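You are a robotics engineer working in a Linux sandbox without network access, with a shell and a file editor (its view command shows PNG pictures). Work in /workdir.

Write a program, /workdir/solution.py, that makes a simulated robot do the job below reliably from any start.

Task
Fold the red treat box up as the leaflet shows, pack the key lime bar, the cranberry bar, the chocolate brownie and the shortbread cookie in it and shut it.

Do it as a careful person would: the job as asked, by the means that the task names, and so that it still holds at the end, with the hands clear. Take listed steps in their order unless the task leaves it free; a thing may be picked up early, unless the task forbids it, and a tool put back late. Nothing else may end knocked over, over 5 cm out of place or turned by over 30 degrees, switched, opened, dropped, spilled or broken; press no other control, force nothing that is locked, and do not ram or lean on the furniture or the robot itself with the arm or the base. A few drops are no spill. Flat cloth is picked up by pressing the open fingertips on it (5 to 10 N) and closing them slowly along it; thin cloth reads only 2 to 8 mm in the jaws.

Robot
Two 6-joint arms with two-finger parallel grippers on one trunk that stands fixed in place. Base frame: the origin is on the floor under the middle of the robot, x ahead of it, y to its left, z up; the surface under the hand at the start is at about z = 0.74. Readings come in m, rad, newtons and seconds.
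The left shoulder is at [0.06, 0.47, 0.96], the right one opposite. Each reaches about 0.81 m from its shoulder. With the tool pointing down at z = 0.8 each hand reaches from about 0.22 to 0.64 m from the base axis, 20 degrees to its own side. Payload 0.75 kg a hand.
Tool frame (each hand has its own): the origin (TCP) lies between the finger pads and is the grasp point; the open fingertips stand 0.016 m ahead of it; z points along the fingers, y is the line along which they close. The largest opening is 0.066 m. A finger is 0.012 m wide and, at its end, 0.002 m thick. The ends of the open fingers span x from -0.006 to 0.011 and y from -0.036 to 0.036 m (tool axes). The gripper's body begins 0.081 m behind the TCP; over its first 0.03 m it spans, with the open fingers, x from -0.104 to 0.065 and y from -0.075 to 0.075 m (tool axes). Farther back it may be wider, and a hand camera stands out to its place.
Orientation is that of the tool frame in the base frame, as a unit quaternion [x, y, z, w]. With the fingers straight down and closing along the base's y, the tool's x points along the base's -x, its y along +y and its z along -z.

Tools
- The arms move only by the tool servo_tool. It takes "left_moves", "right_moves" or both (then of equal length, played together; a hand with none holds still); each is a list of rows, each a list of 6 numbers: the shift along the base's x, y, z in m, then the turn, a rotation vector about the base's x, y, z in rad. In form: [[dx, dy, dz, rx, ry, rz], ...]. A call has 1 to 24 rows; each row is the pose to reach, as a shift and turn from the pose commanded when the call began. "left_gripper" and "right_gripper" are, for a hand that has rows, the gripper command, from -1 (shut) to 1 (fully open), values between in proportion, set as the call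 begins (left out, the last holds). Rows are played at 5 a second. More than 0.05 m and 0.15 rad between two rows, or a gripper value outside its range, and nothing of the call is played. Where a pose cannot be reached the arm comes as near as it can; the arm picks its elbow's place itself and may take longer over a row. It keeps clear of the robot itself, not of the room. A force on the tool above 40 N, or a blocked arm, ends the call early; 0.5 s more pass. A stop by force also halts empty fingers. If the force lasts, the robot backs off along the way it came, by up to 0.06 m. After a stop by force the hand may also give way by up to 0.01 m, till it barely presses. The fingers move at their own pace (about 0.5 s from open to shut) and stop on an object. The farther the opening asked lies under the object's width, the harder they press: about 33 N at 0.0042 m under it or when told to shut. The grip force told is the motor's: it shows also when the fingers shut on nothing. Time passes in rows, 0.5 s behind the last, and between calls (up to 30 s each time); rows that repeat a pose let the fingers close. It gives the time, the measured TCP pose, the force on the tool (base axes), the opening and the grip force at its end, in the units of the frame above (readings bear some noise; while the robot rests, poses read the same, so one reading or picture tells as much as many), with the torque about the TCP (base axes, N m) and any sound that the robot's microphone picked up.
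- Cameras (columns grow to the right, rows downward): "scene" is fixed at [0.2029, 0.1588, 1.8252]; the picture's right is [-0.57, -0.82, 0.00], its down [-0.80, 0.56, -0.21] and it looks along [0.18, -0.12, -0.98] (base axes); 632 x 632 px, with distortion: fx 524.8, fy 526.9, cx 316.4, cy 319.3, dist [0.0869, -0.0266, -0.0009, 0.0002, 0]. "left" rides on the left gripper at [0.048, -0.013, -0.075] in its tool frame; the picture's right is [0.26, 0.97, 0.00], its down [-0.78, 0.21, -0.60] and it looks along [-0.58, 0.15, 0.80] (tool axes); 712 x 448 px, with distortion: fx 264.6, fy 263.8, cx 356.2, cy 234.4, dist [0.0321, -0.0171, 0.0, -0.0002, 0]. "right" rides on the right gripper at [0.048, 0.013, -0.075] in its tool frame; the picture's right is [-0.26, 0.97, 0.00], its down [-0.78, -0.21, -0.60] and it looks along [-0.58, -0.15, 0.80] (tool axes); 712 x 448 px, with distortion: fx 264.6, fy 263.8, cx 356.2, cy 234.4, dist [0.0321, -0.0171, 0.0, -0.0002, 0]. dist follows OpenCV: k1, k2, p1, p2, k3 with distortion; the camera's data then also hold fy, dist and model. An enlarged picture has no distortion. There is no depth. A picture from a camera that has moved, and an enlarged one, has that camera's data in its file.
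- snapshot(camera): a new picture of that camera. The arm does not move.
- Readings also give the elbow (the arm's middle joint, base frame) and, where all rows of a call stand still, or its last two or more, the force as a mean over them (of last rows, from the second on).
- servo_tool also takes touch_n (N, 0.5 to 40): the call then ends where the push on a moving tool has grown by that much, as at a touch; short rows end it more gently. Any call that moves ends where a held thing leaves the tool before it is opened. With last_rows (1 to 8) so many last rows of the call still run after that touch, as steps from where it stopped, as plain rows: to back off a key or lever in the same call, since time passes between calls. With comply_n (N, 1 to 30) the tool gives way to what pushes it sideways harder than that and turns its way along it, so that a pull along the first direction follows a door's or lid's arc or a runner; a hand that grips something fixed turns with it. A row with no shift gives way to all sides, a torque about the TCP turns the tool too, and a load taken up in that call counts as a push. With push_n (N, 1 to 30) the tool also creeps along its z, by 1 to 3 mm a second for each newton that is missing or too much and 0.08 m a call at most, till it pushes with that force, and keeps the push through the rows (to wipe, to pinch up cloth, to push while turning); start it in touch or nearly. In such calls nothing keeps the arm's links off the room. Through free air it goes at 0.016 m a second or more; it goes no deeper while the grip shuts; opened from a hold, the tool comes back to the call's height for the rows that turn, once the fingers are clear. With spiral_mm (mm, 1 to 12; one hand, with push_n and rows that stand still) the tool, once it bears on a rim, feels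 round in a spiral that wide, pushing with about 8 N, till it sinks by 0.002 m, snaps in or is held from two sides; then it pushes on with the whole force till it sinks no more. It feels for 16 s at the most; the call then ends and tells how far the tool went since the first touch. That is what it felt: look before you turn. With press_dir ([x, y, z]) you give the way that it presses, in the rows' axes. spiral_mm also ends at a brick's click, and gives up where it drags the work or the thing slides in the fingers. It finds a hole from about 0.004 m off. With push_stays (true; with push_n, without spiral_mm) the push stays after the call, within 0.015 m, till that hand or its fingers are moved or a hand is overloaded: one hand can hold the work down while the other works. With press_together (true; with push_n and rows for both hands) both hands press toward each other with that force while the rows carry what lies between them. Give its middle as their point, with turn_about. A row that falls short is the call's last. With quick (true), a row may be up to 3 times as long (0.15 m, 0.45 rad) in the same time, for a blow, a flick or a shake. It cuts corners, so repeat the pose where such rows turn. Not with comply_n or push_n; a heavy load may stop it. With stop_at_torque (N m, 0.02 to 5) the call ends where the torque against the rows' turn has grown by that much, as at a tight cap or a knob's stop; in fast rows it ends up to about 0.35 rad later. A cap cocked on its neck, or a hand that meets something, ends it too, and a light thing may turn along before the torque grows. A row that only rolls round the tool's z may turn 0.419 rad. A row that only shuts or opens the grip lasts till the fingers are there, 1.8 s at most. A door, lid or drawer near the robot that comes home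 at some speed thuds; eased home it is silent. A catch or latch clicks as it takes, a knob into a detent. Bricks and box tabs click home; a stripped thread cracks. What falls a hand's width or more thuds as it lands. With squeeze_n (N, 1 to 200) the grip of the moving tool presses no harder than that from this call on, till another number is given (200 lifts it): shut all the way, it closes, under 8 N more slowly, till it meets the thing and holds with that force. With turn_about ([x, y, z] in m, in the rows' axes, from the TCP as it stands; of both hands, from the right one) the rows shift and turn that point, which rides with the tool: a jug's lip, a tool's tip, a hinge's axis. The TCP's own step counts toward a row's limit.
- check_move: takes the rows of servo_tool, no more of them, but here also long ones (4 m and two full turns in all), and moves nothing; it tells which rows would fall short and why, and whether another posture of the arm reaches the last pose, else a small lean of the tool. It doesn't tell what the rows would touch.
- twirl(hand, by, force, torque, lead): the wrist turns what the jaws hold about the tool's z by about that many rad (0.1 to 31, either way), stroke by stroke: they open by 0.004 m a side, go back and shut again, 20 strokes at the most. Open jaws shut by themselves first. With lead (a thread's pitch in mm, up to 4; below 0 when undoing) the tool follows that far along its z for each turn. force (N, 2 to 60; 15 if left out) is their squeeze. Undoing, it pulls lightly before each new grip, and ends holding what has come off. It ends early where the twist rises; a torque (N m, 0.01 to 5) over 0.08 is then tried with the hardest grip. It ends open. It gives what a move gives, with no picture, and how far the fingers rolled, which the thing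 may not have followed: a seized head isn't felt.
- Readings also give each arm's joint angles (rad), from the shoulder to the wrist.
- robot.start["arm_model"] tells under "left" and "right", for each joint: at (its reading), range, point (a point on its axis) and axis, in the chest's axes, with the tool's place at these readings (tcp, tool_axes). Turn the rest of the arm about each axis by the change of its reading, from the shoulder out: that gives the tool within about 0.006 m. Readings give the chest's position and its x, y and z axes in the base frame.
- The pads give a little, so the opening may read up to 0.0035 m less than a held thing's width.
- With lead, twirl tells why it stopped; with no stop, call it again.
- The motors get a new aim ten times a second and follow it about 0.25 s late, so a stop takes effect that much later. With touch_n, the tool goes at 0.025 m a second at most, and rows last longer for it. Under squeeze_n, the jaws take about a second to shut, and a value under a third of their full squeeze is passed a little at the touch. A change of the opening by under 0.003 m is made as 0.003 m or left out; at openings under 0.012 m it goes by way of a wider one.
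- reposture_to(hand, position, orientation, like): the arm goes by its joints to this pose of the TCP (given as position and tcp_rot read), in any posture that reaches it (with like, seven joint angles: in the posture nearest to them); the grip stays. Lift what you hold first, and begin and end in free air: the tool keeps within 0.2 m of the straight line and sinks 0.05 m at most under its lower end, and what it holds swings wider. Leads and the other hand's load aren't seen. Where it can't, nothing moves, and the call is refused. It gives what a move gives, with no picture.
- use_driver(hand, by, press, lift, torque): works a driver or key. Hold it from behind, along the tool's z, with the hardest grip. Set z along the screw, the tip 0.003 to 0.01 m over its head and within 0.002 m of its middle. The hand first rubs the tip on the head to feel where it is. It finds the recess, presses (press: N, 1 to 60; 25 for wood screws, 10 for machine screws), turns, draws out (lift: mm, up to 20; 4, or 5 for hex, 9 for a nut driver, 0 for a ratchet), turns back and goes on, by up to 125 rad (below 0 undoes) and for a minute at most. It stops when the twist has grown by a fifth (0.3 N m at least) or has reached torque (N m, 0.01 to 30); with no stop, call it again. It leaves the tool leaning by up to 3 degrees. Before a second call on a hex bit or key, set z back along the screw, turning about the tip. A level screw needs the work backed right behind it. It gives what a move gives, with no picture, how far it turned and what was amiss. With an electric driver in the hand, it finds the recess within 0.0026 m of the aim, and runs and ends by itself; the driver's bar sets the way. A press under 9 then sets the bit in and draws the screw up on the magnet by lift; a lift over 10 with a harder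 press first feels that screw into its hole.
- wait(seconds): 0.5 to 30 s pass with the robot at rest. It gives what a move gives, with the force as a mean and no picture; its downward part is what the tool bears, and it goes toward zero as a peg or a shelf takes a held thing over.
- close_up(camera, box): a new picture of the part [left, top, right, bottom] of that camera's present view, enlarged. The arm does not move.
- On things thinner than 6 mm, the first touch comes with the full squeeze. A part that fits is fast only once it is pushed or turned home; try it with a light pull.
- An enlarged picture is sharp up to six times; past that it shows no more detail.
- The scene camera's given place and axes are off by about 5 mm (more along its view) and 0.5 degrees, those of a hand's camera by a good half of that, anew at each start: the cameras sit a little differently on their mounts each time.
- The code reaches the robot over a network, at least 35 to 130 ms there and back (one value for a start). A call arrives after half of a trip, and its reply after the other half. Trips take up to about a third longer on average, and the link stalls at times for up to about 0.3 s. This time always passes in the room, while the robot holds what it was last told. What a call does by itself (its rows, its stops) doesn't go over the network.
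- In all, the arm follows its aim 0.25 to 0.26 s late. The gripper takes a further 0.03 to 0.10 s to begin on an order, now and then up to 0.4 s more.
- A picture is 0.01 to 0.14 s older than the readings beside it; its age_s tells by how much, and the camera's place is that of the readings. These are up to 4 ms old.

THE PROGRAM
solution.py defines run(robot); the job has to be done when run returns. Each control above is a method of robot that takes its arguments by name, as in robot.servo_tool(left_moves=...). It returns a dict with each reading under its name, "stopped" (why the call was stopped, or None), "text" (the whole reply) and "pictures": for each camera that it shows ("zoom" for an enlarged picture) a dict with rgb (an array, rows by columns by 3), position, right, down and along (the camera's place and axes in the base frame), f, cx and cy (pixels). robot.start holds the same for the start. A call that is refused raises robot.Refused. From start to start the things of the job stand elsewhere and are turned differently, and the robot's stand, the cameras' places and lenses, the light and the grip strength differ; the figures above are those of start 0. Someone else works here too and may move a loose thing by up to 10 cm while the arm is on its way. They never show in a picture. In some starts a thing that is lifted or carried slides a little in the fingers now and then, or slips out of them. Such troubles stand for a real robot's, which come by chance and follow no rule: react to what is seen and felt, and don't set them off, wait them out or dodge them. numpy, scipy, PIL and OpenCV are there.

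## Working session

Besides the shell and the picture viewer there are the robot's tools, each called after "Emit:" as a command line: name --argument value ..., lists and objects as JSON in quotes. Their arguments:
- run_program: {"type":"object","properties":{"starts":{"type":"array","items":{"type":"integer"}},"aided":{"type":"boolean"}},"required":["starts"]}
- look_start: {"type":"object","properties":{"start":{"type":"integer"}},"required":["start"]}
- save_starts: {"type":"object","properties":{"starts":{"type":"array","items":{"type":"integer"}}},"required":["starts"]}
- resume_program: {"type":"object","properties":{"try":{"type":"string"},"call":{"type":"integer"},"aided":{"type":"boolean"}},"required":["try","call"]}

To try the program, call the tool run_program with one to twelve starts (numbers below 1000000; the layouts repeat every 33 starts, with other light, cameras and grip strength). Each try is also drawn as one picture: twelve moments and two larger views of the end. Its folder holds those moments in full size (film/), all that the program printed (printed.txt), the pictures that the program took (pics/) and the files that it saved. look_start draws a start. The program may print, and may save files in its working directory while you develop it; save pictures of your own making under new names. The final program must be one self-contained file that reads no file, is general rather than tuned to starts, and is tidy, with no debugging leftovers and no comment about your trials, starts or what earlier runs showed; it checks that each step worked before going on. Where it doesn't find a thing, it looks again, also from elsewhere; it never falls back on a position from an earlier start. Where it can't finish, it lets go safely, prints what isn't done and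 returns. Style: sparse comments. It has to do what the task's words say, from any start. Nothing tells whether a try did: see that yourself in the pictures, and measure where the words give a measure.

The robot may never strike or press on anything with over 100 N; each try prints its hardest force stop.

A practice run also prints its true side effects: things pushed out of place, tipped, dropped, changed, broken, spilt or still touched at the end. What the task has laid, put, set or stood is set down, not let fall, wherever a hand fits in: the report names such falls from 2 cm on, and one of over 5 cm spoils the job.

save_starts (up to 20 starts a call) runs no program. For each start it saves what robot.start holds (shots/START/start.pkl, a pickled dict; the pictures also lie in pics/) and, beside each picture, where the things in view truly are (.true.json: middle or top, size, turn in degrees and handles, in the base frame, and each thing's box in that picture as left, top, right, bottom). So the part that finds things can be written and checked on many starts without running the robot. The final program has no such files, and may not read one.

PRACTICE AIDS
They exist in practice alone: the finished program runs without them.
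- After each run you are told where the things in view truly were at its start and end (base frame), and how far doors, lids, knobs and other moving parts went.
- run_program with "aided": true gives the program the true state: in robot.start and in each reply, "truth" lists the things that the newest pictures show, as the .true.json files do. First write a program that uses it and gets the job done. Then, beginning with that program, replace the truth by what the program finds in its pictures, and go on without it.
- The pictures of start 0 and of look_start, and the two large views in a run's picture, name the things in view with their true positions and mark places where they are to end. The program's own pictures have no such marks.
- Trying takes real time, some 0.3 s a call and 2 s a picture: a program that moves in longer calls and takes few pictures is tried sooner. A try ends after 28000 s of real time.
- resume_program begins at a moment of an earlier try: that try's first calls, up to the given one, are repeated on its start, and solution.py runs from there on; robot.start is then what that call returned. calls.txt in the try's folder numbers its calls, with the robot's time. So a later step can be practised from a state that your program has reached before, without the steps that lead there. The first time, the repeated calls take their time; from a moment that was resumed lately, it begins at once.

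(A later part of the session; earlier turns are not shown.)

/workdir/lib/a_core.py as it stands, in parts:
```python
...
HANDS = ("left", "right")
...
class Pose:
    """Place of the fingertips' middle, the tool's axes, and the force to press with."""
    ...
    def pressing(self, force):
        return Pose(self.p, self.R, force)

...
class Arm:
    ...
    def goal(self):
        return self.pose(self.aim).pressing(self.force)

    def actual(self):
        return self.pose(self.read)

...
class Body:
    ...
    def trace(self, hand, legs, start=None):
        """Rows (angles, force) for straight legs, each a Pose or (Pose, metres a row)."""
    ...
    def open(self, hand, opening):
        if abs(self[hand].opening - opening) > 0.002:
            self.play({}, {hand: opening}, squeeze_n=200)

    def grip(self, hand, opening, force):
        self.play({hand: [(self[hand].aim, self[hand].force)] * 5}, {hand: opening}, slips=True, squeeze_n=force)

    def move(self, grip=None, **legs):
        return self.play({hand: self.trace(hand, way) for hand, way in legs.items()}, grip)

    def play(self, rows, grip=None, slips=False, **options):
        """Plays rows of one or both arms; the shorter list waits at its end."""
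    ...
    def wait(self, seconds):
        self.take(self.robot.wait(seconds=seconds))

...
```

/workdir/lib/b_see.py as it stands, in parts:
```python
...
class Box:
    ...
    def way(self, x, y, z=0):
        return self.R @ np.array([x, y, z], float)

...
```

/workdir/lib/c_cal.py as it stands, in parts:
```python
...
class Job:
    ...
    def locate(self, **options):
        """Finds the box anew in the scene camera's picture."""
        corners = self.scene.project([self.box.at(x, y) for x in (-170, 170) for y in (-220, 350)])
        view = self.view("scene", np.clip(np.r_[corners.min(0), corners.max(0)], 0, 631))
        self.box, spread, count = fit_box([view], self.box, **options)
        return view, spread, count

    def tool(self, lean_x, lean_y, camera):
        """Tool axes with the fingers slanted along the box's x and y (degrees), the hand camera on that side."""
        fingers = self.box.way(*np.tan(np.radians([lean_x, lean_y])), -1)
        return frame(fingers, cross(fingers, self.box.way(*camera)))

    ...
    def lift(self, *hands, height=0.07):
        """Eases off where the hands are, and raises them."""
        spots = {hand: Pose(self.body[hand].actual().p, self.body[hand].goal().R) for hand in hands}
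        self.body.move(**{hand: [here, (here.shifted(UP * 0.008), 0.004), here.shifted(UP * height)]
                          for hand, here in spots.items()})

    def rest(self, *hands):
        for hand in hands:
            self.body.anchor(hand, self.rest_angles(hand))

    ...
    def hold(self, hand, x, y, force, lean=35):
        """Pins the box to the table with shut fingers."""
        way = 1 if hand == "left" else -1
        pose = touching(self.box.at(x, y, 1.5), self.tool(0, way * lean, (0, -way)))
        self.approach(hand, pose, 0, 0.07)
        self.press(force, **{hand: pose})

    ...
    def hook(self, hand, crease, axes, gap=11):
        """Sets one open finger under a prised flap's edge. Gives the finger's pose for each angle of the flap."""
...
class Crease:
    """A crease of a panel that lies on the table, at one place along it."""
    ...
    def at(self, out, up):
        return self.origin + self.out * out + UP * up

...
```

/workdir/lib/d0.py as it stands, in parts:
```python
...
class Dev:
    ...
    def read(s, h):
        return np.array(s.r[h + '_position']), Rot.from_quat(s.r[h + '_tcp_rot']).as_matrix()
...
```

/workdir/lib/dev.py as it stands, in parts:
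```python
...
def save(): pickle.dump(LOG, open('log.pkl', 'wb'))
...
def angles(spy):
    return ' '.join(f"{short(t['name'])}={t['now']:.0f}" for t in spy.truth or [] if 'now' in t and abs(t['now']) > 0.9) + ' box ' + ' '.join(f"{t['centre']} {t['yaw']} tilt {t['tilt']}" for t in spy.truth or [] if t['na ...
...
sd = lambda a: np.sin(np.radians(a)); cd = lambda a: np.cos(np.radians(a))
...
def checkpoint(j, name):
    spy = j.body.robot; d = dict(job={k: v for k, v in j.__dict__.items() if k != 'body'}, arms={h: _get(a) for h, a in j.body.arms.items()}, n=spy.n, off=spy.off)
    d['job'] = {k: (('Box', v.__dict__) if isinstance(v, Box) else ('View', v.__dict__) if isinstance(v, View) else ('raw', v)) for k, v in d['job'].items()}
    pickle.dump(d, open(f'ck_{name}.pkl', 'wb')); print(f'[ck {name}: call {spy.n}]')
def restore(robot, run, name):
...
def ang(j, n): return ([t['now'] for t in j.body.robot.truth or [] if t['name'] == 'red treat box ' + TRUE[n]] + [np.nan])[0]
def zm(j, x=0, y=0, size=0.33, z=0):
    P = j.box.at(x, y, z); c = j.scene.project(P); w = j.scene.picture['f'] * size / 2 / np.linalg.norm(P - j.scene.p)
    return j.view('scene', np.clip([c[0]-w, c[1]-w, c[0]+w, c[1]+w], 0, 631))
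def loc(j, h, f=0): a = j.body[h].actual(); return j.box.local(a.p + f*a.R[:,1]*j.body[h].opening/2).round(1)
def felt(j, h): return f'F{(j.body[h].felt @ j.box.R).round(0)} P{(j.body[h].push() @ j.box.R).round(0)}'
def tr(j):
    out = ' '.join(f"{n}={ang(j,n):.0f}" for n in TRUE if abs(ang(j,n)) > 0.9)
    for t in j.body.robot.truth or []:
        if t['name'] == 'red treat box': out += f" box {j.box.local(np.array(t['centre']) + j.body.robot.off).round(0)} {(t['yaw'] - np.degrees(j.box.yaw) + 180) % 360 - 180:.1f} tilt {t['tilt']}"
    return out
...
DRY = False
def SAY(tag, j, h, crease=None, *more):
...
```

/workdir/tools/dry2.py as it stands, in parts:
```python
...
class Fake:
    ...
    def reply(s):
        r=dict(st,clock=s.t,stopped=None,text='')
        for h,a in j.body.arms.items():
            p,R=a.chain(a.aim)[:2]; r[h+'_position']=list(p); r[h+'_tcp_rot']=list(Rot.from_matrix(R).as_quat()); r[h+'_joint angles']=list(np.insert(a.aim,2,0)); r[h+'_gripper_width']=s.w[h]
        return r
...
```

View /workdir/runs/034_start18/film.png

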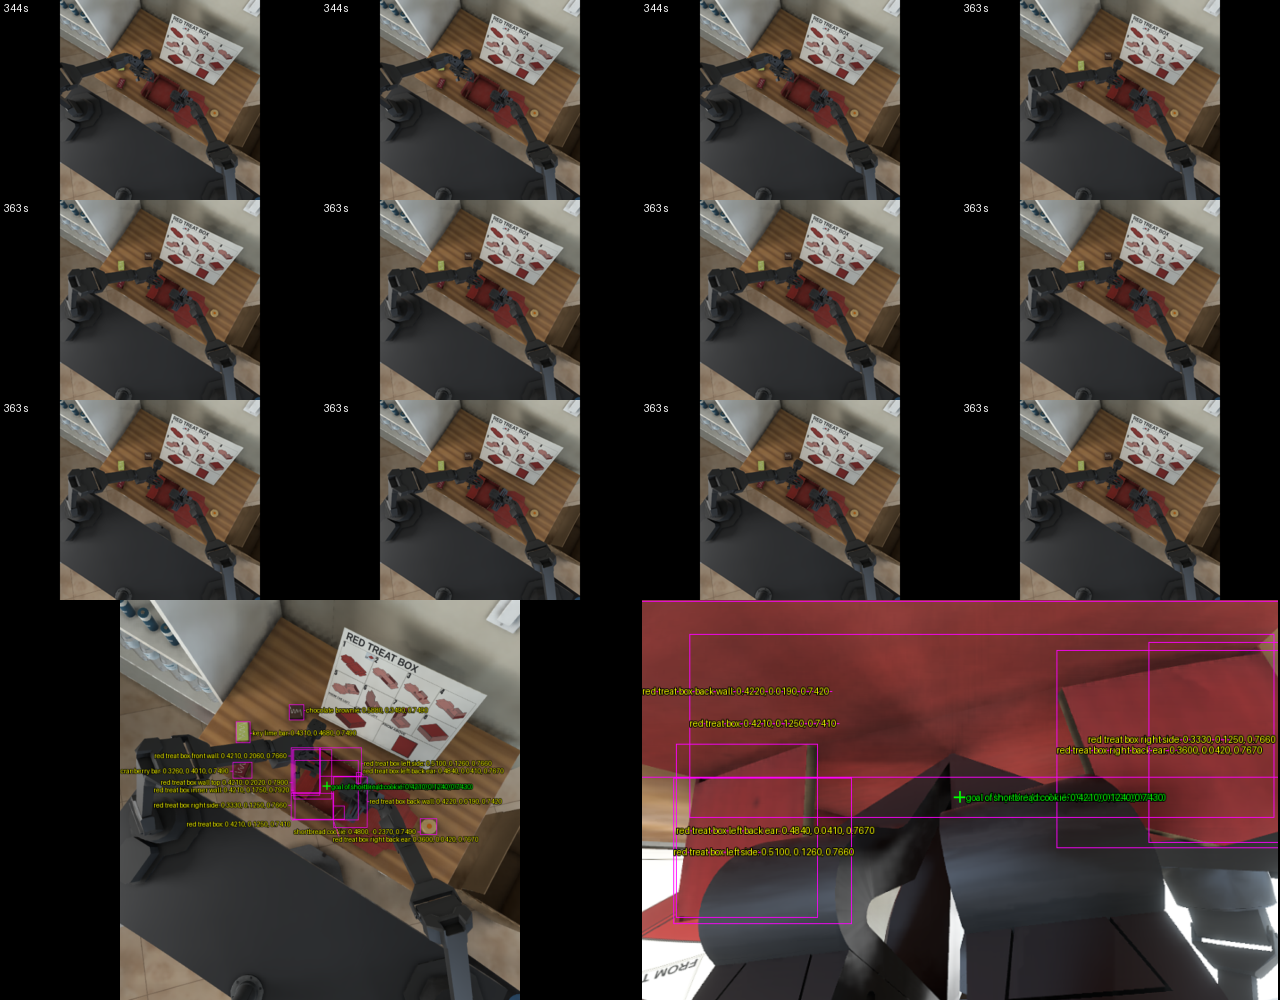

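```bash
cd /workdir; cat > exp/e21.py <<'EOF'
def mkshow(j, hand='left', names=('front','top','inner','near side','near front ear')):
    b = j.body
    def show(tag):
        if DRY: return
        zm(j, 0, -80, 0.22, 30); a = b[hand]; f, t, i = (ang(j, n) for n in ('front','top','inner'))
        ty = -81.5 - 48.1*cd(f) - 6.8*cd(f+t) - 49*cd(f+t+i); tz = 1.5 + 48.1*sd(f) + 6.8*sd(f+t) + 49*sd(f+t+i) - 1.5*abs(cd(f+t+i))
        print(tag, f'w{b["left"].opening*1000:.1f} g{b.reply["left_grip_force"]:.0f}', loc(j,hand), 'e', ((a.actual().p-a.goal().p)@j.box.R*1000).round(0), 'F', (a.felt@j.box.R).round(0), [ang(j, n) for n in names], f'tab {ty:.1f} {tz:.1f}', *[e[-40:] for e in EXTRA]); EXTRA.clear()
    return show
def run(robot):
    j = restore(robot, '030_start18', 'pinched'); b = j.body; show = mkshow(j)
    def pose(w, z, lean, force=(0, 0, 0), y=-83):
        return Pose(j.box.at(0, y + w / 2 * cd(lean), z + w / 2 * sd(lean)), j.tool(0, lean, (1, 0)), j.box.way(*force))
    def go(p, step=0.003, grip=None, **o): b.play({'left': b.trace('left', [(p, step)])}, grip and {'left': grip[0]}, slips=True, **o)
    try:
        go(pose(23, 19, 0), grip=[0.024]); show('eased')
        go(pose(27, 11, -5), grip=[0.027]); show('low')
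        go(pose(20, 11, -5), step=0.001, grip=[0], squeeze_n=200); show('shut')
        b.wait(2); show('shut')
        for lean in (0, 5, 10):
            go(pose(b['left'].opening * 1000, 11, lean)); show(f'lean {lean}')
        checkpoint(j, 'scraped')
        for lean in (3, -3, -8):
            go(pose(b['left'].opening * 1000, 11, lean)); show(f'lean {lean}')
        go(pose(b['left'].opening * 1000, 9, -3, (0, 0, -15))); show('down')
        checkpoint(j, 'down')
    finally: save()
EOF
./mk exp/e21.py
```

```text
(no output)
```

Emit:
resume_program --try "runs/030_start18" --call 193 --aided true

```text
start 18: the program ran to its end; ended at 389 s after 22 calls; force stops 0; side effects: treat box front is still touched; treat box inner is still touched; picture: runs/035_start18/film.png
truly, at the start (base frame, m): red treat box middle [0.424, 0.149, 0.741], turned -175.0 degrees; key lime bar middle [0.431, 0.468, 0.749], turned -144.0 degrees; red treat box inside top [0.424, 0.148, 0.743], turned -175.0 degrees; cranberry bar middle [0.326, 0.401, 0.749], turned -169.0 degrees; chocolate brownie middle [0.588, 0.349, 0.749], turned 123.0 degrees; shortbread cookie middle [0.48, -0.237, 0.749], turned 94.0 degrees; red treat box right back ear middle [0.323, 0.035, 0.741], turned to 0.0 degrees (shut 90.0, open 0.0); red treat box right lid wing middle [0.342, -0.068, 0.741], turned to 0.0 degrees (shut 90.0, open 0.0); red treat box inner wall middle [0.41, 0.309, 0.741], turned to 0.0 degrees (shut 90.0, open 0.0); red treat box wall top middle [0.412, 0.282, 0.741], turned to -0.0 degrees (shut 90.0, open 0.0); red treat box right side middle [0.314, 0.14, 0.741], turned to 0.0 degrees (shut 90.0, open 0.0); red treat box front wall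 middle [0.415, 0.255, 0.741], turned to -0.0 degrees (shut 90.0, open 0.0); red treat box back wall middle [0.433, 0.044, 0.741], turned to -0.0 degrees (shut 90.0, open 0.0); red treat box lid middle [0.442, -0.056, 0.741], turned to 0.0 degrees (shut 90.0, open 0.0); red treat box left front ear middle [0.525, 0.266, 0.741], turned to -0.0 degrees (shut 90.0, open 0.0); red treat box right front ear middle [0.304, 0.247, 0.741], turned to -0.0 degrees (shut 90.0, open 0.0)
truly, at the end (base frame, m): red treat box middle [0.422, 0.121, 0.741], turned -179.0 degrees; key lime bar middle [0.431, 0.468, 0.749], turned -144.0 degrees; red treat box inside top [0.422, 0.119, 0.743], turned -179.0 degrees; cranberry bar middle [0.326, 0.401, 0.749], turned -169.0 degrees; chocolate brownie middle [0.588, 0.349, 0.749], turned 123.0 degrees; shortbread cookie middle [0.48, -0.237, 0.749], turned 94.0 degrees; red treat box inner wall middle [0.42, 0.196, 0.767], turned to 100.9 degrees (shut 90.0, open 0.0); red treat box wall top middle [0.42, 0.199, 0.79], turned to 79.6 degrees (shut 90.0, open 0.0); red treat box front wall middle [0.42, 0.203, 0.766], turned to 90.0 degrees (shut 90.0, open 0.0); red treat box back wall middle [0.424, 0.015, 0.742], turned to -0.0 degrees (shut 90.0, open 0.0); red treat box left front ear middle [0.478, 0.201, 0.766], turned to 89.6 degrees (shut 90.0, open 0.0); red treat box right back ear middle [0.363, 0.036, 0.766], turned to 79.1 degrees (shut 90.0, open 0.0); red treat box right front ear middle [0.362, 0.198, 0.766], turned to 89.6 degrees (shut 90.0, open 0.0); red treat box left back ear middle [0.484, 0.038, 0.766], turned to 77.0 degrees (shut 90.0, open 0.0); red treat box right side middle [0.335, 0.119, 0.766], turned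 to 88.8 degrees (shut 90.0, open 0.0); red treat box left side middle [0.509, 0.123, 0.766], turned to 88.8 degrees (shut 90.0, open 0.0)
truly, parts that move: red treat box right back ear turns from 90 (shut) to 0 (open) degrees: 0 at the start, 0 to 79.5 on the way, 79.1 at the end; red treat box right lid wing turns from 90 (shut) to 0 (open) degrees: 0 at the start, 0 to 0 on the way, 0 at the end; red treat box inner wall turns from 90 (shut) to 0 (open) degrees: 0 at the start, 0 to 118.8 on the way, 100.9 at the end; red treat box wall top turns from 90 (shut) to 0 (open) degrees: -0 at the start, -0 to 98.1 on the way, 79.6 at the end; red treat box right side turns from 90 (shut) to 0 (open) degrees: 0 at the start, 0 to 90.1 on the way, 88.8 at the end; red treat box front wall turns from 90 (shut) to 0 (open) degrees: -0 at the start, -0 to 92 on the way, 90 at the end; red treat box back wall turns from 90 (shut) to 0 (open) degrees: -0 at the start, -1.5 to 1.9 on the way, -0 at the end; red treat box lid turns from 90 (shut) to 0 (open) degrees: 0 at the start, -0.3 to 0 on the way, -0.3 at the end
eased w23.8 g5 [ -7.1 -78.   24.7] e [-7. -6.  6.] F [ 2. -7. -3.] [88.7, 94.2, 58.6, 89.7, 89.7] tab -52.4 5.5
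low w27.3 g2 [ -6.5 -68.   20.8] e [-7.  2. 11.] F [ 7. -9.  6.] [90.3, 94.3, 54.7, 89.9, 91.5] tab -49.5 6.2
shut w14.6 g30 [ -7.6 -68.8  23.3] e [-8.  4. 13.] F [-5.  5. -0.] [90.5, 73.6, 94.9, 88.6, 90.0] tab -65.2 3.1
shut w8.4 g29 [ -7.8 -70.1  23.2] e [-8.  3. 13.] F [-6.  7. -2.] [90.4, 71.6, 108.6, 88.4, 89.9] tab -75.2 2.7
lean 0 w8.1 g28 [ -4.2 -73.1  21.3] e [-4.  6. 10.] F [-8.  8. -3.] [90.1, 67.5, 112.4, 88.4, 89.7] tab -75.1 3.2
lean 5 w8.6 g30 [ -4.2 -73.2  21.2] e [-4.  6. 10.] F [-8.  8. -3.] [90.2, 65.0, 114.8, 88.3, 89.7] tab -75.2 3.5
lean 10 w9.7 g33 [ -3.7 -74.3  21.5] e [-4.  4. 10.] F [-9.  8. -4.] [90.4, 60.5, 118.8, 88.3, 89.9] tab -75.0 3.9
[ck scraped: call 207]
lean 3 w8.4 g28 [ -4.6 -75.2  21. ] e [-5.  3. 10.] F [ 7. -6.  3.] [89.9, 71.0, 109.1, 88.4, 89.6] tab -75.2 2.8
lean -3 w8.4 g29 [ -4.7 -75.   20.9] e [-5.  4. 10.] F [ 6. -7.  3.] [90.5, 76.0, 104.3, 88.6, 90.0] tab -75.2 2.2
lean -8 w8.9 g30 [ -6.4 -74.5  22.6] e [-6.  4. 12.] F [ 7. -6.  5.] [90.5, 79.8, 100.6, 88.7, 90.0] tab -75.1 1.7 heard: click, click
down w8.4 g28 [ -5.9 -74.   19.9] e [-6.  5. 11.] F [-8.  6.  9.] [90.0, 79.6, 100.9, 88.8, 89.6] tab -75.2 1.8
[ck down: call 215]
```

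```bash
cd /workdir
python3 - <<'EOF'
s=open('exp/e21.py').read()
open('lib/dev.py','a').write('\n'+s[:s.index('def run')])
EOF
cat > exp/e22.py <<'EOF'
def run(robot):
    plain = robot.start['clock'] < 375
    j = restore(robot, '032_start18', 'pinched') if plain else restore(robot, '035_start18', 'down'); b = j.body; show = mkshow(j)
    def pose(w, z, lean, force=(0, 0, 0), y=-83):
        return Pose(j.box.at(-35, y + w / 2 * cd(lean), z + w / 2 * sd(lean)), j.tool(15, lean, (1, 0)), j.box.way(*force))
    def go(p, step=0.003, grip=None, **o): b.play({'left': b.trace('left', [(p, step)])}, grip and {'left': grip[0]}, slips=True, **o)
    try:
        if plain:
            go(pose(9, 20, 7)); show('up')
            go(pose(9, 20, 7), step=0.001, grip=[0], squeeze_n=200); b.wait(1); show('shut')
            for lean in (0, -5, -10, -15):
                go(pose(8.5, 20, lean, (0, 0, -5))); b.wait(1); show(f'lean {lean}')
        b.move(left=[b["left"].goal().pressing((0, 0, 0))]); b.open("left", 0.04); show('open'); j.lift('left'); j.lift('right'); j.rest(*HANDS); zm(j, 0, -80, 0.25, 30); print(tr(j)); checkpoint(j, 'rolled')
    finally: save()
EOF
./mk exp/e22.py
```

```text
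(no output)
```

Emit:
resume_program --try "runs/035_start18" --call 215 --aided true

```text
start 18: the program ran to its end; ended at 399 s after 8 calls; force stops 0; side effects: none; picture: runs/036_start18/film.png
truly, at the start (base frame, m): red treat box middle [0.424, 0.149, 0.741], turned -175.0 degrees; key lime bar middle [0.431, 0.468, 0.749], turned -144.0 degrees; red treat box inside top [0.424, 0.148, 0.743], turned -175.0 degrees; cranberry bar middle [0.326, 0.401, 0.749], turned -169.0 degrees; chocolate brownie middle [0.588, 0.349, 0.749], turned 123.0 degrees; shortbread cookie middle [0.48, -0.237, 0.749], turned 94.0 degrees; red treat box right back ear middle [0.323, 0.035, 0.741], turned to 0.0 degrees (shut 90.0, open 0.0); red treat box right lid wing middle [0.342, -0.068, 0.741], turned to 0.0 degrees (shut 90.0, open 0.0); red treat box inner wall middle [0.41, 0.309, 0.741], turned to 0.0 degrees (shut 90.0, open 0.0); red treat box wall top middle [0.412, 0.282, 0.741], turned to -0.0 degrees (shut 90.0, open 0.0); red treat box right side middle [0.314, 0.14, 0.741], turned to 0.0 degrees (shut 90.0, open 0.0); red treat box front wall middle [0.415, 0.255, 0.741], turned to -0.0 degrees (shut 90.0, open 0.0); red treat box back wall middle [0.433, 0.044, 0.741], turned to -0.0 degrees (shut 90.0, open 0.0); red treat box lid middle [0.442, -0.056, 0.741], turned to 0.0 degrees (shut 90.0, open 0.0); red treat box left front ear middle [0.525, 0.266, 0.741], turned to -0.0 degrees (shut 90.0, open 0.0); red treat box right front ear middle [0.304, 0.247, 0.741], turned to -0.0 degrees (shut 90.0, open 0.0)
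truly, at the end (base frame, m): red treat box middle [0.421, 0.122, 0.741], turned -179.0 degrees; key lime bar middle [0.431, 0.468, 0.749], turned -144.0 degrees; red treat box inside top [0.421, 0.12, 0.743], turned -179.0 degrees; cranberry bar middle [0.326, 0.401, 0.749], turned -169.0 degrees; chocolate brownie middle [0.588, 0.349, 0.749], turned 123.0 degrees; shortbread cookie middle [0.48, -0.237, 0.749], turned 94.0 degrees; red treat box wall top middle [0.419, 0.2, 0.79], turned to 78.7 degrees (shut 90.0, open 0.0); red treat box right front ear middle [0.362, 0.199, 0.766], turned to 89.6 degrees (shut 90.0, open 0.0); red treat box front wall middle [0.419, 0.204, 0.766], turned to 89.5 degrees (shut 90.0, open 0.0); red treat box inner wall middle [0.419, 0.196, 0.767], turned to 100.3 degrees (shut 90.0, open 0.0); red treat box left front ear middle [0.477, 0.201, 0.766], turned to 89.6 degrees (shut 90.0, open 0.0); red treat box lid flap middle [0.427, -0.18, 0.742], turned to 0.0 degrees (shut 90.0, open 0.0); red treat box right side middle [0.334, 0.12, 0.766], turned to 88.8 degrees (shut 90.0, open 0.0); red treat box left side middle [0.508, 0.124, 0.766], turned to 88.8 degrees (shut 90.0, open 0.0); red treat box right lid wing middle [0.325, -0.09, 0.742], turned to 0.3 degrees (shut 90.0, open 0.0); red treat box lid middle [0.425, -0.084, 0.742], turned to -0.0 degrees (shut 90.0, open 0.0)
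truly, parts that move: red treat box right back ear turns from 90 (shut) to 0 (open) degrees: 0 at the start, 0 to 79.4 on the way, 79.1 at the end; red treat box right lid wing turns from 90 (shut) to 0 (open) degrees: 0 at the start, 0 to 0.3 on the way, 0.3 at the end; red treat box inner wall turns from 90 (shut) to 0 (open) degrees: 0 at the start, 0 to 118.8 on the way, 100.3 at the end; red treat box wall top turns from 90 (shut) to 0 (open) degrees: -0 at the start, -0 to 95.1 on the way, 78.7 at the end; red treat box right side turns from 90 (shut) to 0 (open) degrees: 0 at the start, 0 to 90.1 on the way, 88.8 at the end; red treat box front wall turns from 90 (shut) to 0 (open) degrees: -0 at the start, -0 to 90.5 on the way, 89.5 at the end; red treat box back wall turns from 90 (shut) to 0 (open) degrees: -0 at the start, -1.5 to 1.9 on the way, 0 at the end; red treat box lid turns from 90 (shut) to 0 (open) degrees: 0 at the start, -0.6 to 0.1 on the way, -0 at the end
open w40.5 g0 [ -5.1 -74.8  20.2] e [-5.  4. 11.] F [-6.  6. -2.] [89.5, 78.7, 100.3, 88.8, 89.6] tab -74.0 2.0
near side=89 far side=89 near front ear=90 far front ear=90 front=90 top=79 inner=100 box [-3.  3.  0.] -0.1 tilt 0
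[ck rolled: call 223]
```

Emit:
resume_program --try "runs/032_start18" --call 170 --aided true

```text
start 18: the program ran to its end; ended at 387 s after 25 calls; force stops 0; side effects: none; picture: runs/037_start18/film.png
truly, at the start (base frame, m): red treat box middle [0.424, 0.149, 0.741], turned -175.0 degrees; key lime bar middle [0.431, 0.468, 0.749], turned -144.0 degrees; red treat box inside top [0.424, 0.148, 0.743], turned -175.0 degrees; cranberry bar middle [0.326, 0.401, 0.749], turned -169.0 degrees; chocolate brownie middle [0.588, 0.349, 0.749], turned 123.0 degrees; shortbread cookie middle [0.48, -0.237, 0.749], turned 94.0 degrees; red treat box right back ear middle [0.323, 0.035, 0.741], turned to 0.0 degrees (shut 90.0, open 0.0); red treat box right lid wing middle [0.342, -0.068, 0.741], turned to 0.0 degrees (shut 90.0, open 0.0); red treat box inner wall middle [0.41, 0.309, 0.741], turned to 0.0 degrees (shut 90.0, open 0.0); red treat box wall top middle [0.412, 0.282, 0.741], turned to -0.0 degrees (shut 90.0, open 0.0); red treat box right side middle [0.314, 0.14, 0.741], turned to 0.0 degrees (shut 90.0, open 0.0); red treat box front wall middle [0.415, 0.255, 0.741], turned to -0.0 degrees (shut 90.0, open 0.0); red treat box back wall middle [0.433, 0.044, 0.741], turned to -0.0 degrees (shut 90.0, open 0.0); red treat box lid middle [0.442, -0.056, 0.741], turned to 0.0 degrees (shut 90.0, open 0.0); red treat box left front ear middle [0.525, 0.266, 0.741], turned to -0.0 degrees (shut 90.0, open 0.0); red treat box right front ear middle [0.304, 0.247, 0.741], turned to -0.0 degrees (shut 90.0, open 0.0)
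truly, at the end (base frame, m): red treat box middle [0.419, 0.127, 0.741], turned -179.0 degrees; key lime bar middle [0.431, 0.468, 0.749], turned -144.0 degrees; red treat box inside top [0.419, 0.125, 0.743], turned -179.0 degrees; cranberry bar middle [0.326, 0.401, 0.749], turned -169.0 degrees; chocolate brownie middle [0.588, 0.349, 0.749], turned 123.0 degrees; shortbread cookie middle [0.48, -0.237, 0.749], turned 94.0 degrees; red treat box wall top middle [0.416, 0.238, 0.783], turned to 35.3 degrees (shut 90.0, open 0.0); red treat box inner wall middle [0.417, 0.216, 0.795], turned to 70.3 degrees (shut 90.0, open 0.0); red treat box right front ear middle [0.357, 0.207, 0.768], turned to 83.4 degrees (shut 90.0, open 0.0); red treat box front wall middle [0.417, 0.223, 0.761], turned to 52.6 degrees (shut 90.0, open 0.0); red treat box left front ear middle [0.478, 0.211, 0.77], turned to 81.0 degrees (shut 90.0, open 0.0); red treat box lid flap middle [0.426, -0.175, 0.742], turned to 0.0 degrees (shut 90.0, open 0.0); red treat box right side middle [0.33, 0.125, 0.766], turned to 84.7 degrees (shut 90.0, open 0.0); red treat box left side middle [0.509, 0.129, 0.765], turned to 81.5 degrees (shut 90.0, open 0.0); red treat box right lid wing middle [0.323, -0.085, 0.742], turned to 0.3 degrees (shut 90.0, open 0.0); red treat box right back ear middle [0.358, 0.042, 0.768], turned to 79.4 degrees (shut 90.0, open 0.0)
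truly, parts that move: red treat box right back ear turns from 90 (shut) to 0 (open) degrees: 0 at the start, 0 to 79.5 on the way, 79.4 at the end; red treat box right lid wing turns from 90 (shut) to 0 (open) degrees: 0 at the start, 0 to 0.3 on the way, 0.3 at the end; red treat box inner wall turns from 90 (shut) to 0 (open) degrees: 0 at the start, 0 to 121.6 on the way, 70.3 at the end; red treat box wall top turns from 90 (shut) to 0 (open) degrees: -0 at the start, -0 to 62.5 on the way, 35.3 at the end; red treat box right side turns from 90 (shut) to 0 (open) degrees: 0 at the start, 0 to 88.1 on the way, 84.7 at the end; red treat box front wall turns from 90 (shut) to 0 (open) degrees: -0 at the start, -0 to 91.3 on the way, 52.6 at the end; red treat box back wall turns from 90 (shut) to 0 (open) degrees: -0 at the start, -0 to 0.4 on the way, 0 at the end; red treat box lid turns from 90 (shut) to 0 (open) degrees: 0 at the start, -0.3 to 0 on the way, -0 at the end
up w9.5 g16 [-35.6 -77.6  22.5] e [-1.  1.  2.] F [-10.   7.  -3.] [90.5, 57.7, 120.7, 87.8, 90.0] tab -74.4 4.2
shut w9.2 g33 [-35.5 -77.6  22.4] e [-0.  1.  2.] F [-9.  8. -3.] [90.5, 58.2, 121.0, 87.9, 89.9] tab -75.0 4.1
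lean 0 w8.1 g29 [-35.5 -78.2  21.7] e [-0.  1.  2.] F [ 8. -6. 10.] [90.5, 60.4, 119.0, 87.9, 90.0] tab -75.1 3.9
lean -5 w8.4 g31 [-35.5 -78.7  21.4] e [-1.  0.  2.] F [ 8. -7. 10.] [90.5, 61.0, 118.5, 88.0, 90.0] tab -75.1 3.8
lean -10 w9.7 g33 [-35.6 -78.9  20.9] e [-1. -0.  2.] F [10. -8. 10.] [90.5, 61.7, 117.9, 88.0, 90.0] tab -75.2 3.8
lean -15 w12.2 g33 [-35.7 -80.   20.8] e [-1. -1.  2.] F [ 9. -9. 10.] [90.5, 62.4, 117.2, 88.1, 90.0] tab -75.1 3.7
open w40.2 g0 [-34.6 -77.3  20. ] e [0. 2. 1.] F [ 8. -5.  4.] [88.5, 50.9, 105.7, 87.8, 89.5] tab -57.0 8.9
near side=85 far side=82 near front ear=83 far front ear=81 near back ear=79 front=53 top=35 inner=70 box [-1. -2.  0.] -0.1 tilt 0
[ck rolled: call 195]
```

```bash
cd /workdir
cat exp/e13.py | head -30; cat runs/024_start18/printed.txt | tail -22
```

```text
def run(robot):
    j = restore(robot, '016_start18', 'cal'); b = j.body
    def look(*names):
        v, sp, n = j.locate(creases=names); print('SEEN', j.box.p.round(4), np.degrees(j.box.yaw).round(1), [round(j.box.angles[k]) for k in names], n, '| true', tr(j))
    try:
        j.drag_box(Box([0.415, 0.125, TABLE], rot(UP*np.pi))); print(j.box.p, np.degrees(j.box.yaw), tr(j)); checkpoint(j, 'placed')
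        for n in ('far side', 'near side'):
            print(j.prise('left', Crease(j.box, n, -10), j.tool(0, 8, (0, -1)))); j.box.angles[n] = 12; look()
        checkpoint(j, 'prised')
        for n, along, lean in (('far side', -30, (15, 30)), ('near side', -25, (-15, 42))):
            j.hold('right', 0, 50, 22, 40); SAY('hold', j, 'right')
            j.overfold('left', Crease(j.box, n, along), j.tool(*lean, (0, -1)), 148); j.lift('right'); j.rest(*HANDS); j.box.angles[n] = 85; look(n)
        checkpoint(j, 'sides')
    finally: save()
SEEN [0.4073 0.1257 0.74  ] 182.1 [] 550 | true far side=12 box [1. 0. 0.] -0.1 tilt 0
prise t127 w55.1 [128.9 -11.1  22.7] e [-1.  0. -1.] F [ 7. -3. 21.] 30.6 0.0591
True
SEEN [0.4128 0.1241 0.74  ] 180.8 [] 486 | true near side=12 far side=12 box [ 0. -0.  0.] 0.2 tilt 0
[ck prised: call 71]
hold t139 w0.0 [ 3.2 47.   3.6] e [ 3. -3. -1.] F [ 1.  1. 26.] 
hooked t143 w65.9 [-131.7  -30.8    3.5] e [-1. -1.  1.] F [-16.   5.  -5.] 13.8
arc 47 t145 w65.9 [-117.2  -32.8   27.5] e [ 0. -3. -1.] F [-17.   4.  -5.] 46.7
arc 83 t146 w65.9 [-93.3 -32.6  40.3] e [-1. -3. -1.] F [-16.   4.  -6.] 81.0
arc 119 t148 w65.9 [-69.  -32.3  37. ] e [ 0. -2. -1.] F [-12.   3.  -2.] 117.9
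arc 148 t149 w65.6 [-58.8 -32.4  29.6] e [-4. -2.  4.] F [-10.   3.   6.] 136.6
dwelt t157 w65.9 [-57.7 -32.6  28.7] e [-3. -2.  3.] F [-7.  2.  4.] 138.4
SEEN [0.4129 0.1268 0.74  ] 181.5 [86] 412 | true near side=12 far side=81 box [0. 0. 0.] 0.5 tilt 0
hold t172 w0.0 [ 3.  47.4  3.6] e [ 3. -3. -1.] F [ 6.  6. 25.] 
hooked t176 w65.9 [131.6 -24.2   2.1] e [ 1.  1. -1.] F [ 6. -3.  7.] 10.7
arc 47 t178 w65.9 [116.8 -24.2  29.6] e [-1.  1.  0.] F [ 6. -0. -8.] 48.3
arc 83 t180 w65.9 [ 93.8 -24.9  42. ] e [1. 0. 0.] F [10. -2.  0.] 80.7
arc 119 t181 w65.9 [ 67.  -24.8  38.6] e [-2.  0.  0.] F [ 9. -3.  6.] 119.0
arc 148 t183 w65.9 [ 54.6 -24.4  28.9] e [-0.  0.  3.] F [12. -8. 15.] 140.8
dwelt t190 w65.9 [ 53.9 -23.2  27.2] e [-1.  2.  1.] F [ 7. -3. 10.] 143.5
SEEN [0.4146 0.1282 0.74  ] 181.3 [110] 367 | true near side=84 far side=81 near front ear=-8 box [-0. -0.  0.] 0.7 tilt 0
[ck sides: call 101]
```

```bash
cd /workdir; cat > exp/e23.py <<'EOF'
def overfold(self, hand, crease, axes, angle):
    arm, pose, pull = self.body[hand], self.hook(hand, crease, axes), 0.22 / (crease.width - 0.005)
    self.body.move(**{hand: [(pose(a, pull * min(a / 40, 1), np.interp(a, [40, 80], [4, 0])), 0.008)
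                             for a in np.linspace(18, 140, 17)]})
    for a, f in ((148, 10), (155, 14), (160, 17), (160, 21)):
        self.body.move(**{hand: [(pose(a, f), 0.003)]}); self.body.wait(1); zm(self, 0, 0, 0.3)
        SAY(f'{a} {f}', self, hand, crease, tr(self))
        if ang(self, crease.name) > 158: break
    self.body.wait(6)
    SAY('dwelt', self, hand, crease)
    self.body.move(**{hand: [(pose(a, pull * max(a - 95, 0) / 70), 0.012) for a in np.linspace(angle, 80, 8)[1:]]})
    self.lift(hand)
def run(robot):
    j = restore(robot, '024_start18', 'prised'); b = j.body
    def look(*names):
        v, sp, n = j.locate(creases=names); print('SEEN', [round(j.box.angles[k]) for k in names], n, '| true', tr(j))
    try:
        for n, along, lean in (('far side', -30, (15, 30)), ('near side', -25, (-15, 42))):
            j.hold('right', 0, 50, 22, 40)
            overfold(j, 'left', Crease(j.box, n, along), j.tool(*lean, (0, -1)), 158); j.lift('right'); j.rest(*HANDS); j.box.angles[n] = 88; look()
        checkpoint(j, 'sides')
    finally: save()
EOF
./mk exp/e23.py
```

```text
(no output)
```

Emit:
resume_program --try "runs/024_start18" --call 71 --aided true

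```text
start 18: the program ran to its end; ended at 212 s after 42 calls; force stops 0; side effects: none; picture: runs/038_start18/film.png
truly, at the start (base frame, m): red treat box middle [0.424, 0.149, 0.741], turned -175.0 degrees; key lime bar middle [0.431, 0.468, 0.749], turned -144.0 degrees; red treat box inside top [0.424, 0.148, 0.743], turned -175.0 degrees; cranberry bar middle [0.326, 0.401, 0.749], turned -169.0 degrees; chocolate brownie middle [0.588, 0.349, 0.749], turned 123.0 degrees; shortbread cookie middle [0.48, -0.237, 0.749], turned 94.0 degrees; red treat box right back ear middle [0.323, 0.035, 0.741], turned to 0.0 degrees (shut 90.0, open 0.0); red treat box right lid wing middle [0.342, -0.068, 0.741], turned to 0.0 degrees (shut 90.0, open 0.0); red treat box inner wall middle [0.41, 0.309, 0.741], turned to 0.0 degrees (shut 90.0, open 0.0); red treat box wall top middle [0.412, 0.282, 0.741], turned to -0.0 degrees (shut 90.0, open 0.0); red treat box right side middle [0.314, 0.14, 0.741], turned to 0.0 degrees (shut 90.0, open 0.0); red treat box front wall middle [0.415, 0.255, 0.741], turned to -0.0 degrees (shut 90.0, open 0.0); red treat box back wall middle [0.433, 0.044, 0.741], turned to -0.0 degrees (shut 90.0, open 0.0); red treat box lid middle [0.442, -0.056, 0.741], turned to 0.0 degrees (shut 90.0, open 0.0); red treat box left front ear middle [0.525, 0.266, 0.741], turned to -0.0 degrees (shut 90.0, open 0.0); red treat box right front ear middle [0.304, 0.247, 0.741], turned to -0.0 degrees (shut 90.0, open 0.0)
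truly, at the end (base frame, m): red treat box middle [0.415, 0.127, 0.741], turned -179.0 degrees; key lime bar middle [0.431, 0.468, 0.749], turned -144.0 degrees; red treat box inside top [0.415, 0.125, 0.743], turned -179.0 degrees; cranberry bar middle [0.326, 0.401, 0.749], turned -169.0 degrees; chocolate brownie middle [0.588, 0.349, 0.749], turned 123.0 degrees; shortbread cookie middle [0.48, -0.237, 0.749], turned 94.0 degrees; red treat box right front ear middle [0.308, 0.224, 0.767], turned to -41.5 degrees (shut 90.0, open 0.0); red treat box inner wall middle [0.411, 0.287, 0.742], turned to -0.0 degrees (shut 90.0, open 0.0); red treat box wall top middle [0.411, 0.26, 0.742], turned to 0.5 degrees (shut 90.0, open 0.0); red treat box front wall middle [0.412, 0.232, 0.742], turned to 0.0 degrees (shut 90.0, open 0.0); red treat box left front ear middle [0.517, 0.228, 0.767], turned to -44.6 degrees (shut 90.0, open 0.0); red treat box lid flap middle [0.423, -0.176, 0.742], turned to 0.0 degrees (shut 90.0, open 0.0); red treat box right side middle [0.33, 0.124, 0.766], turned to 95.0 degrees (shut 90.0, open 0.0); red treat box left side middle [0.499, 0.129, 0.766], turned to 95.8 degrees (shut 90.0, open 0.0); red treat box right lid wing middle [0.32, -0.085, 0.742], turned to 0.3 degrees (shut 90.0, open 0.0); red treat box lid middle [0.42, -0.08, 0.742], turned to -0.0 degrees (shut 90.0, open 0.0)
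truly, parts that move: red treat box right back ear turns from 90 (shut) to 0 (open) degrees: 0 at the start, -74.3 to 0.1 on the way, -41.5 at the end; red treat box right lid wing turns from 90 (shut) to 0 (open) degrees: 0 at the start, 0 to 0.3 on the way, 0.3 at the end; red treat box inner wall turns from 90 (shut) to 0 (open) degrees: 0 at the start, 0 to 0 on the way, -0 at the end; red treat box wall top turns from 90 (shut) to 0 (open) degrees: -0 at the start, -0 to 0.6 on the way, 0.5 at the end; red treat box right side turns from 90 (shut) to 0 (open) degrees: 0 at the start, 0 to 159.5 on the way, 95 at the end; red treat box front wall turns from 90 (shut) to 0 (open) degrees: -0 at the start, -0 to 0.3 on the way, 0 at the end; red treat box back wall turns from 90 (shut) to 0 (open) degrees: -0 at the start, -0 to 0.2 on the way, 0 at the end; red treat box lid turns from 90 (shut) to 0 (open) degrees: 0 at the start, -0.2 to 0.1 on the way, -0 at the end
hooked t143 w65.9 [-131.6  -30.4    3.5] e [-1. -0.  1.] F [-17.   7.  -4.] 13.8
148 10 t149 w65.9 [-57.9 -31.9  28.1] e [-3. -2.  3.] F [-9.  1.  6.] 139.3 near side=12 far side=139 far front ear=-10 far back ear=-10 box [ 1. -1.  0.] 1.2 tilt 0
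155 14 t152 w65.3 [-52.8 -32.1  21.2] e [-1. -2. -0.] F [-7. -0. 17.] 152.4 near side=12 far side=152 far front ear=-47 far back ear=-47 box [ 1. -1.  0.] 1.2 tilt 0
160 17 t155 w65.3 [-50.1 -31.8  15.5] e [ 1. -2. -3.] F [-10.   1.  20.] 160.9 near side=12 far side=161 far front ear=-78 far back ear=-78 box [ 1. -1.  0.] 1.2 tilt 0
dwelt t162 w65.6 [-50.  -31.9  15.3] e [ 1. -2. -3.] F [-8.  1. 18.] 161.0
SEEN [] 337 | true near side=12 far side=96 far front ear=-45 box [0. 0. 0.] 0.6 tilt 0
hooked t182 w65.9 [131.6 -24.1   2.5] e [ 1.  1. -1.] F [ 9. -5.  5.] 11.2
148 10 t188 w65.9 [ 53.8 -24.1  26.6] e [-1.  1.  1.] F [ 9. -3. 13.] 144.6 near side=145 far side=96 near front ear=-23 far front ear=-45 near back ear=-23 far back ear=-45 box [-1. -1.  0.] 0.6 tilt 0
155 14 t191 w65.6 [ 50.8 -23.9  22.4] e [-2.  1.  0.] F [ 7. -1. 11.] 152.1 near side=152 far side=96 near front ear=-49 far front ear=-45 near back ear=-49 far back ear=-45 box [-1. -1.  0.] 0.6 tilt 0
160 17 t194 w65.3 [ 48.4 -24.   17.9] e [-2.  1. -1.] F [ 5.  0. 10.] 159.0 near side=159 far side=96 near front ear=-72 far front ear=-45 near back ear=-72 far back ear=-45 box [-1. -1.  0.] 0.6 tilt 0
dwelt t201 w65.6 [ 48.3 -23.9  17.5] e [-3.  1. -1.] F [ 5.  1. 12.] 159.5
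SEEN [] 302 | true near side=95 far side=96 near front ear=-42 far front ear=-45 box [ 0. -1.  0.] -0.2 tilt 0
[ck sides: call 113]
```

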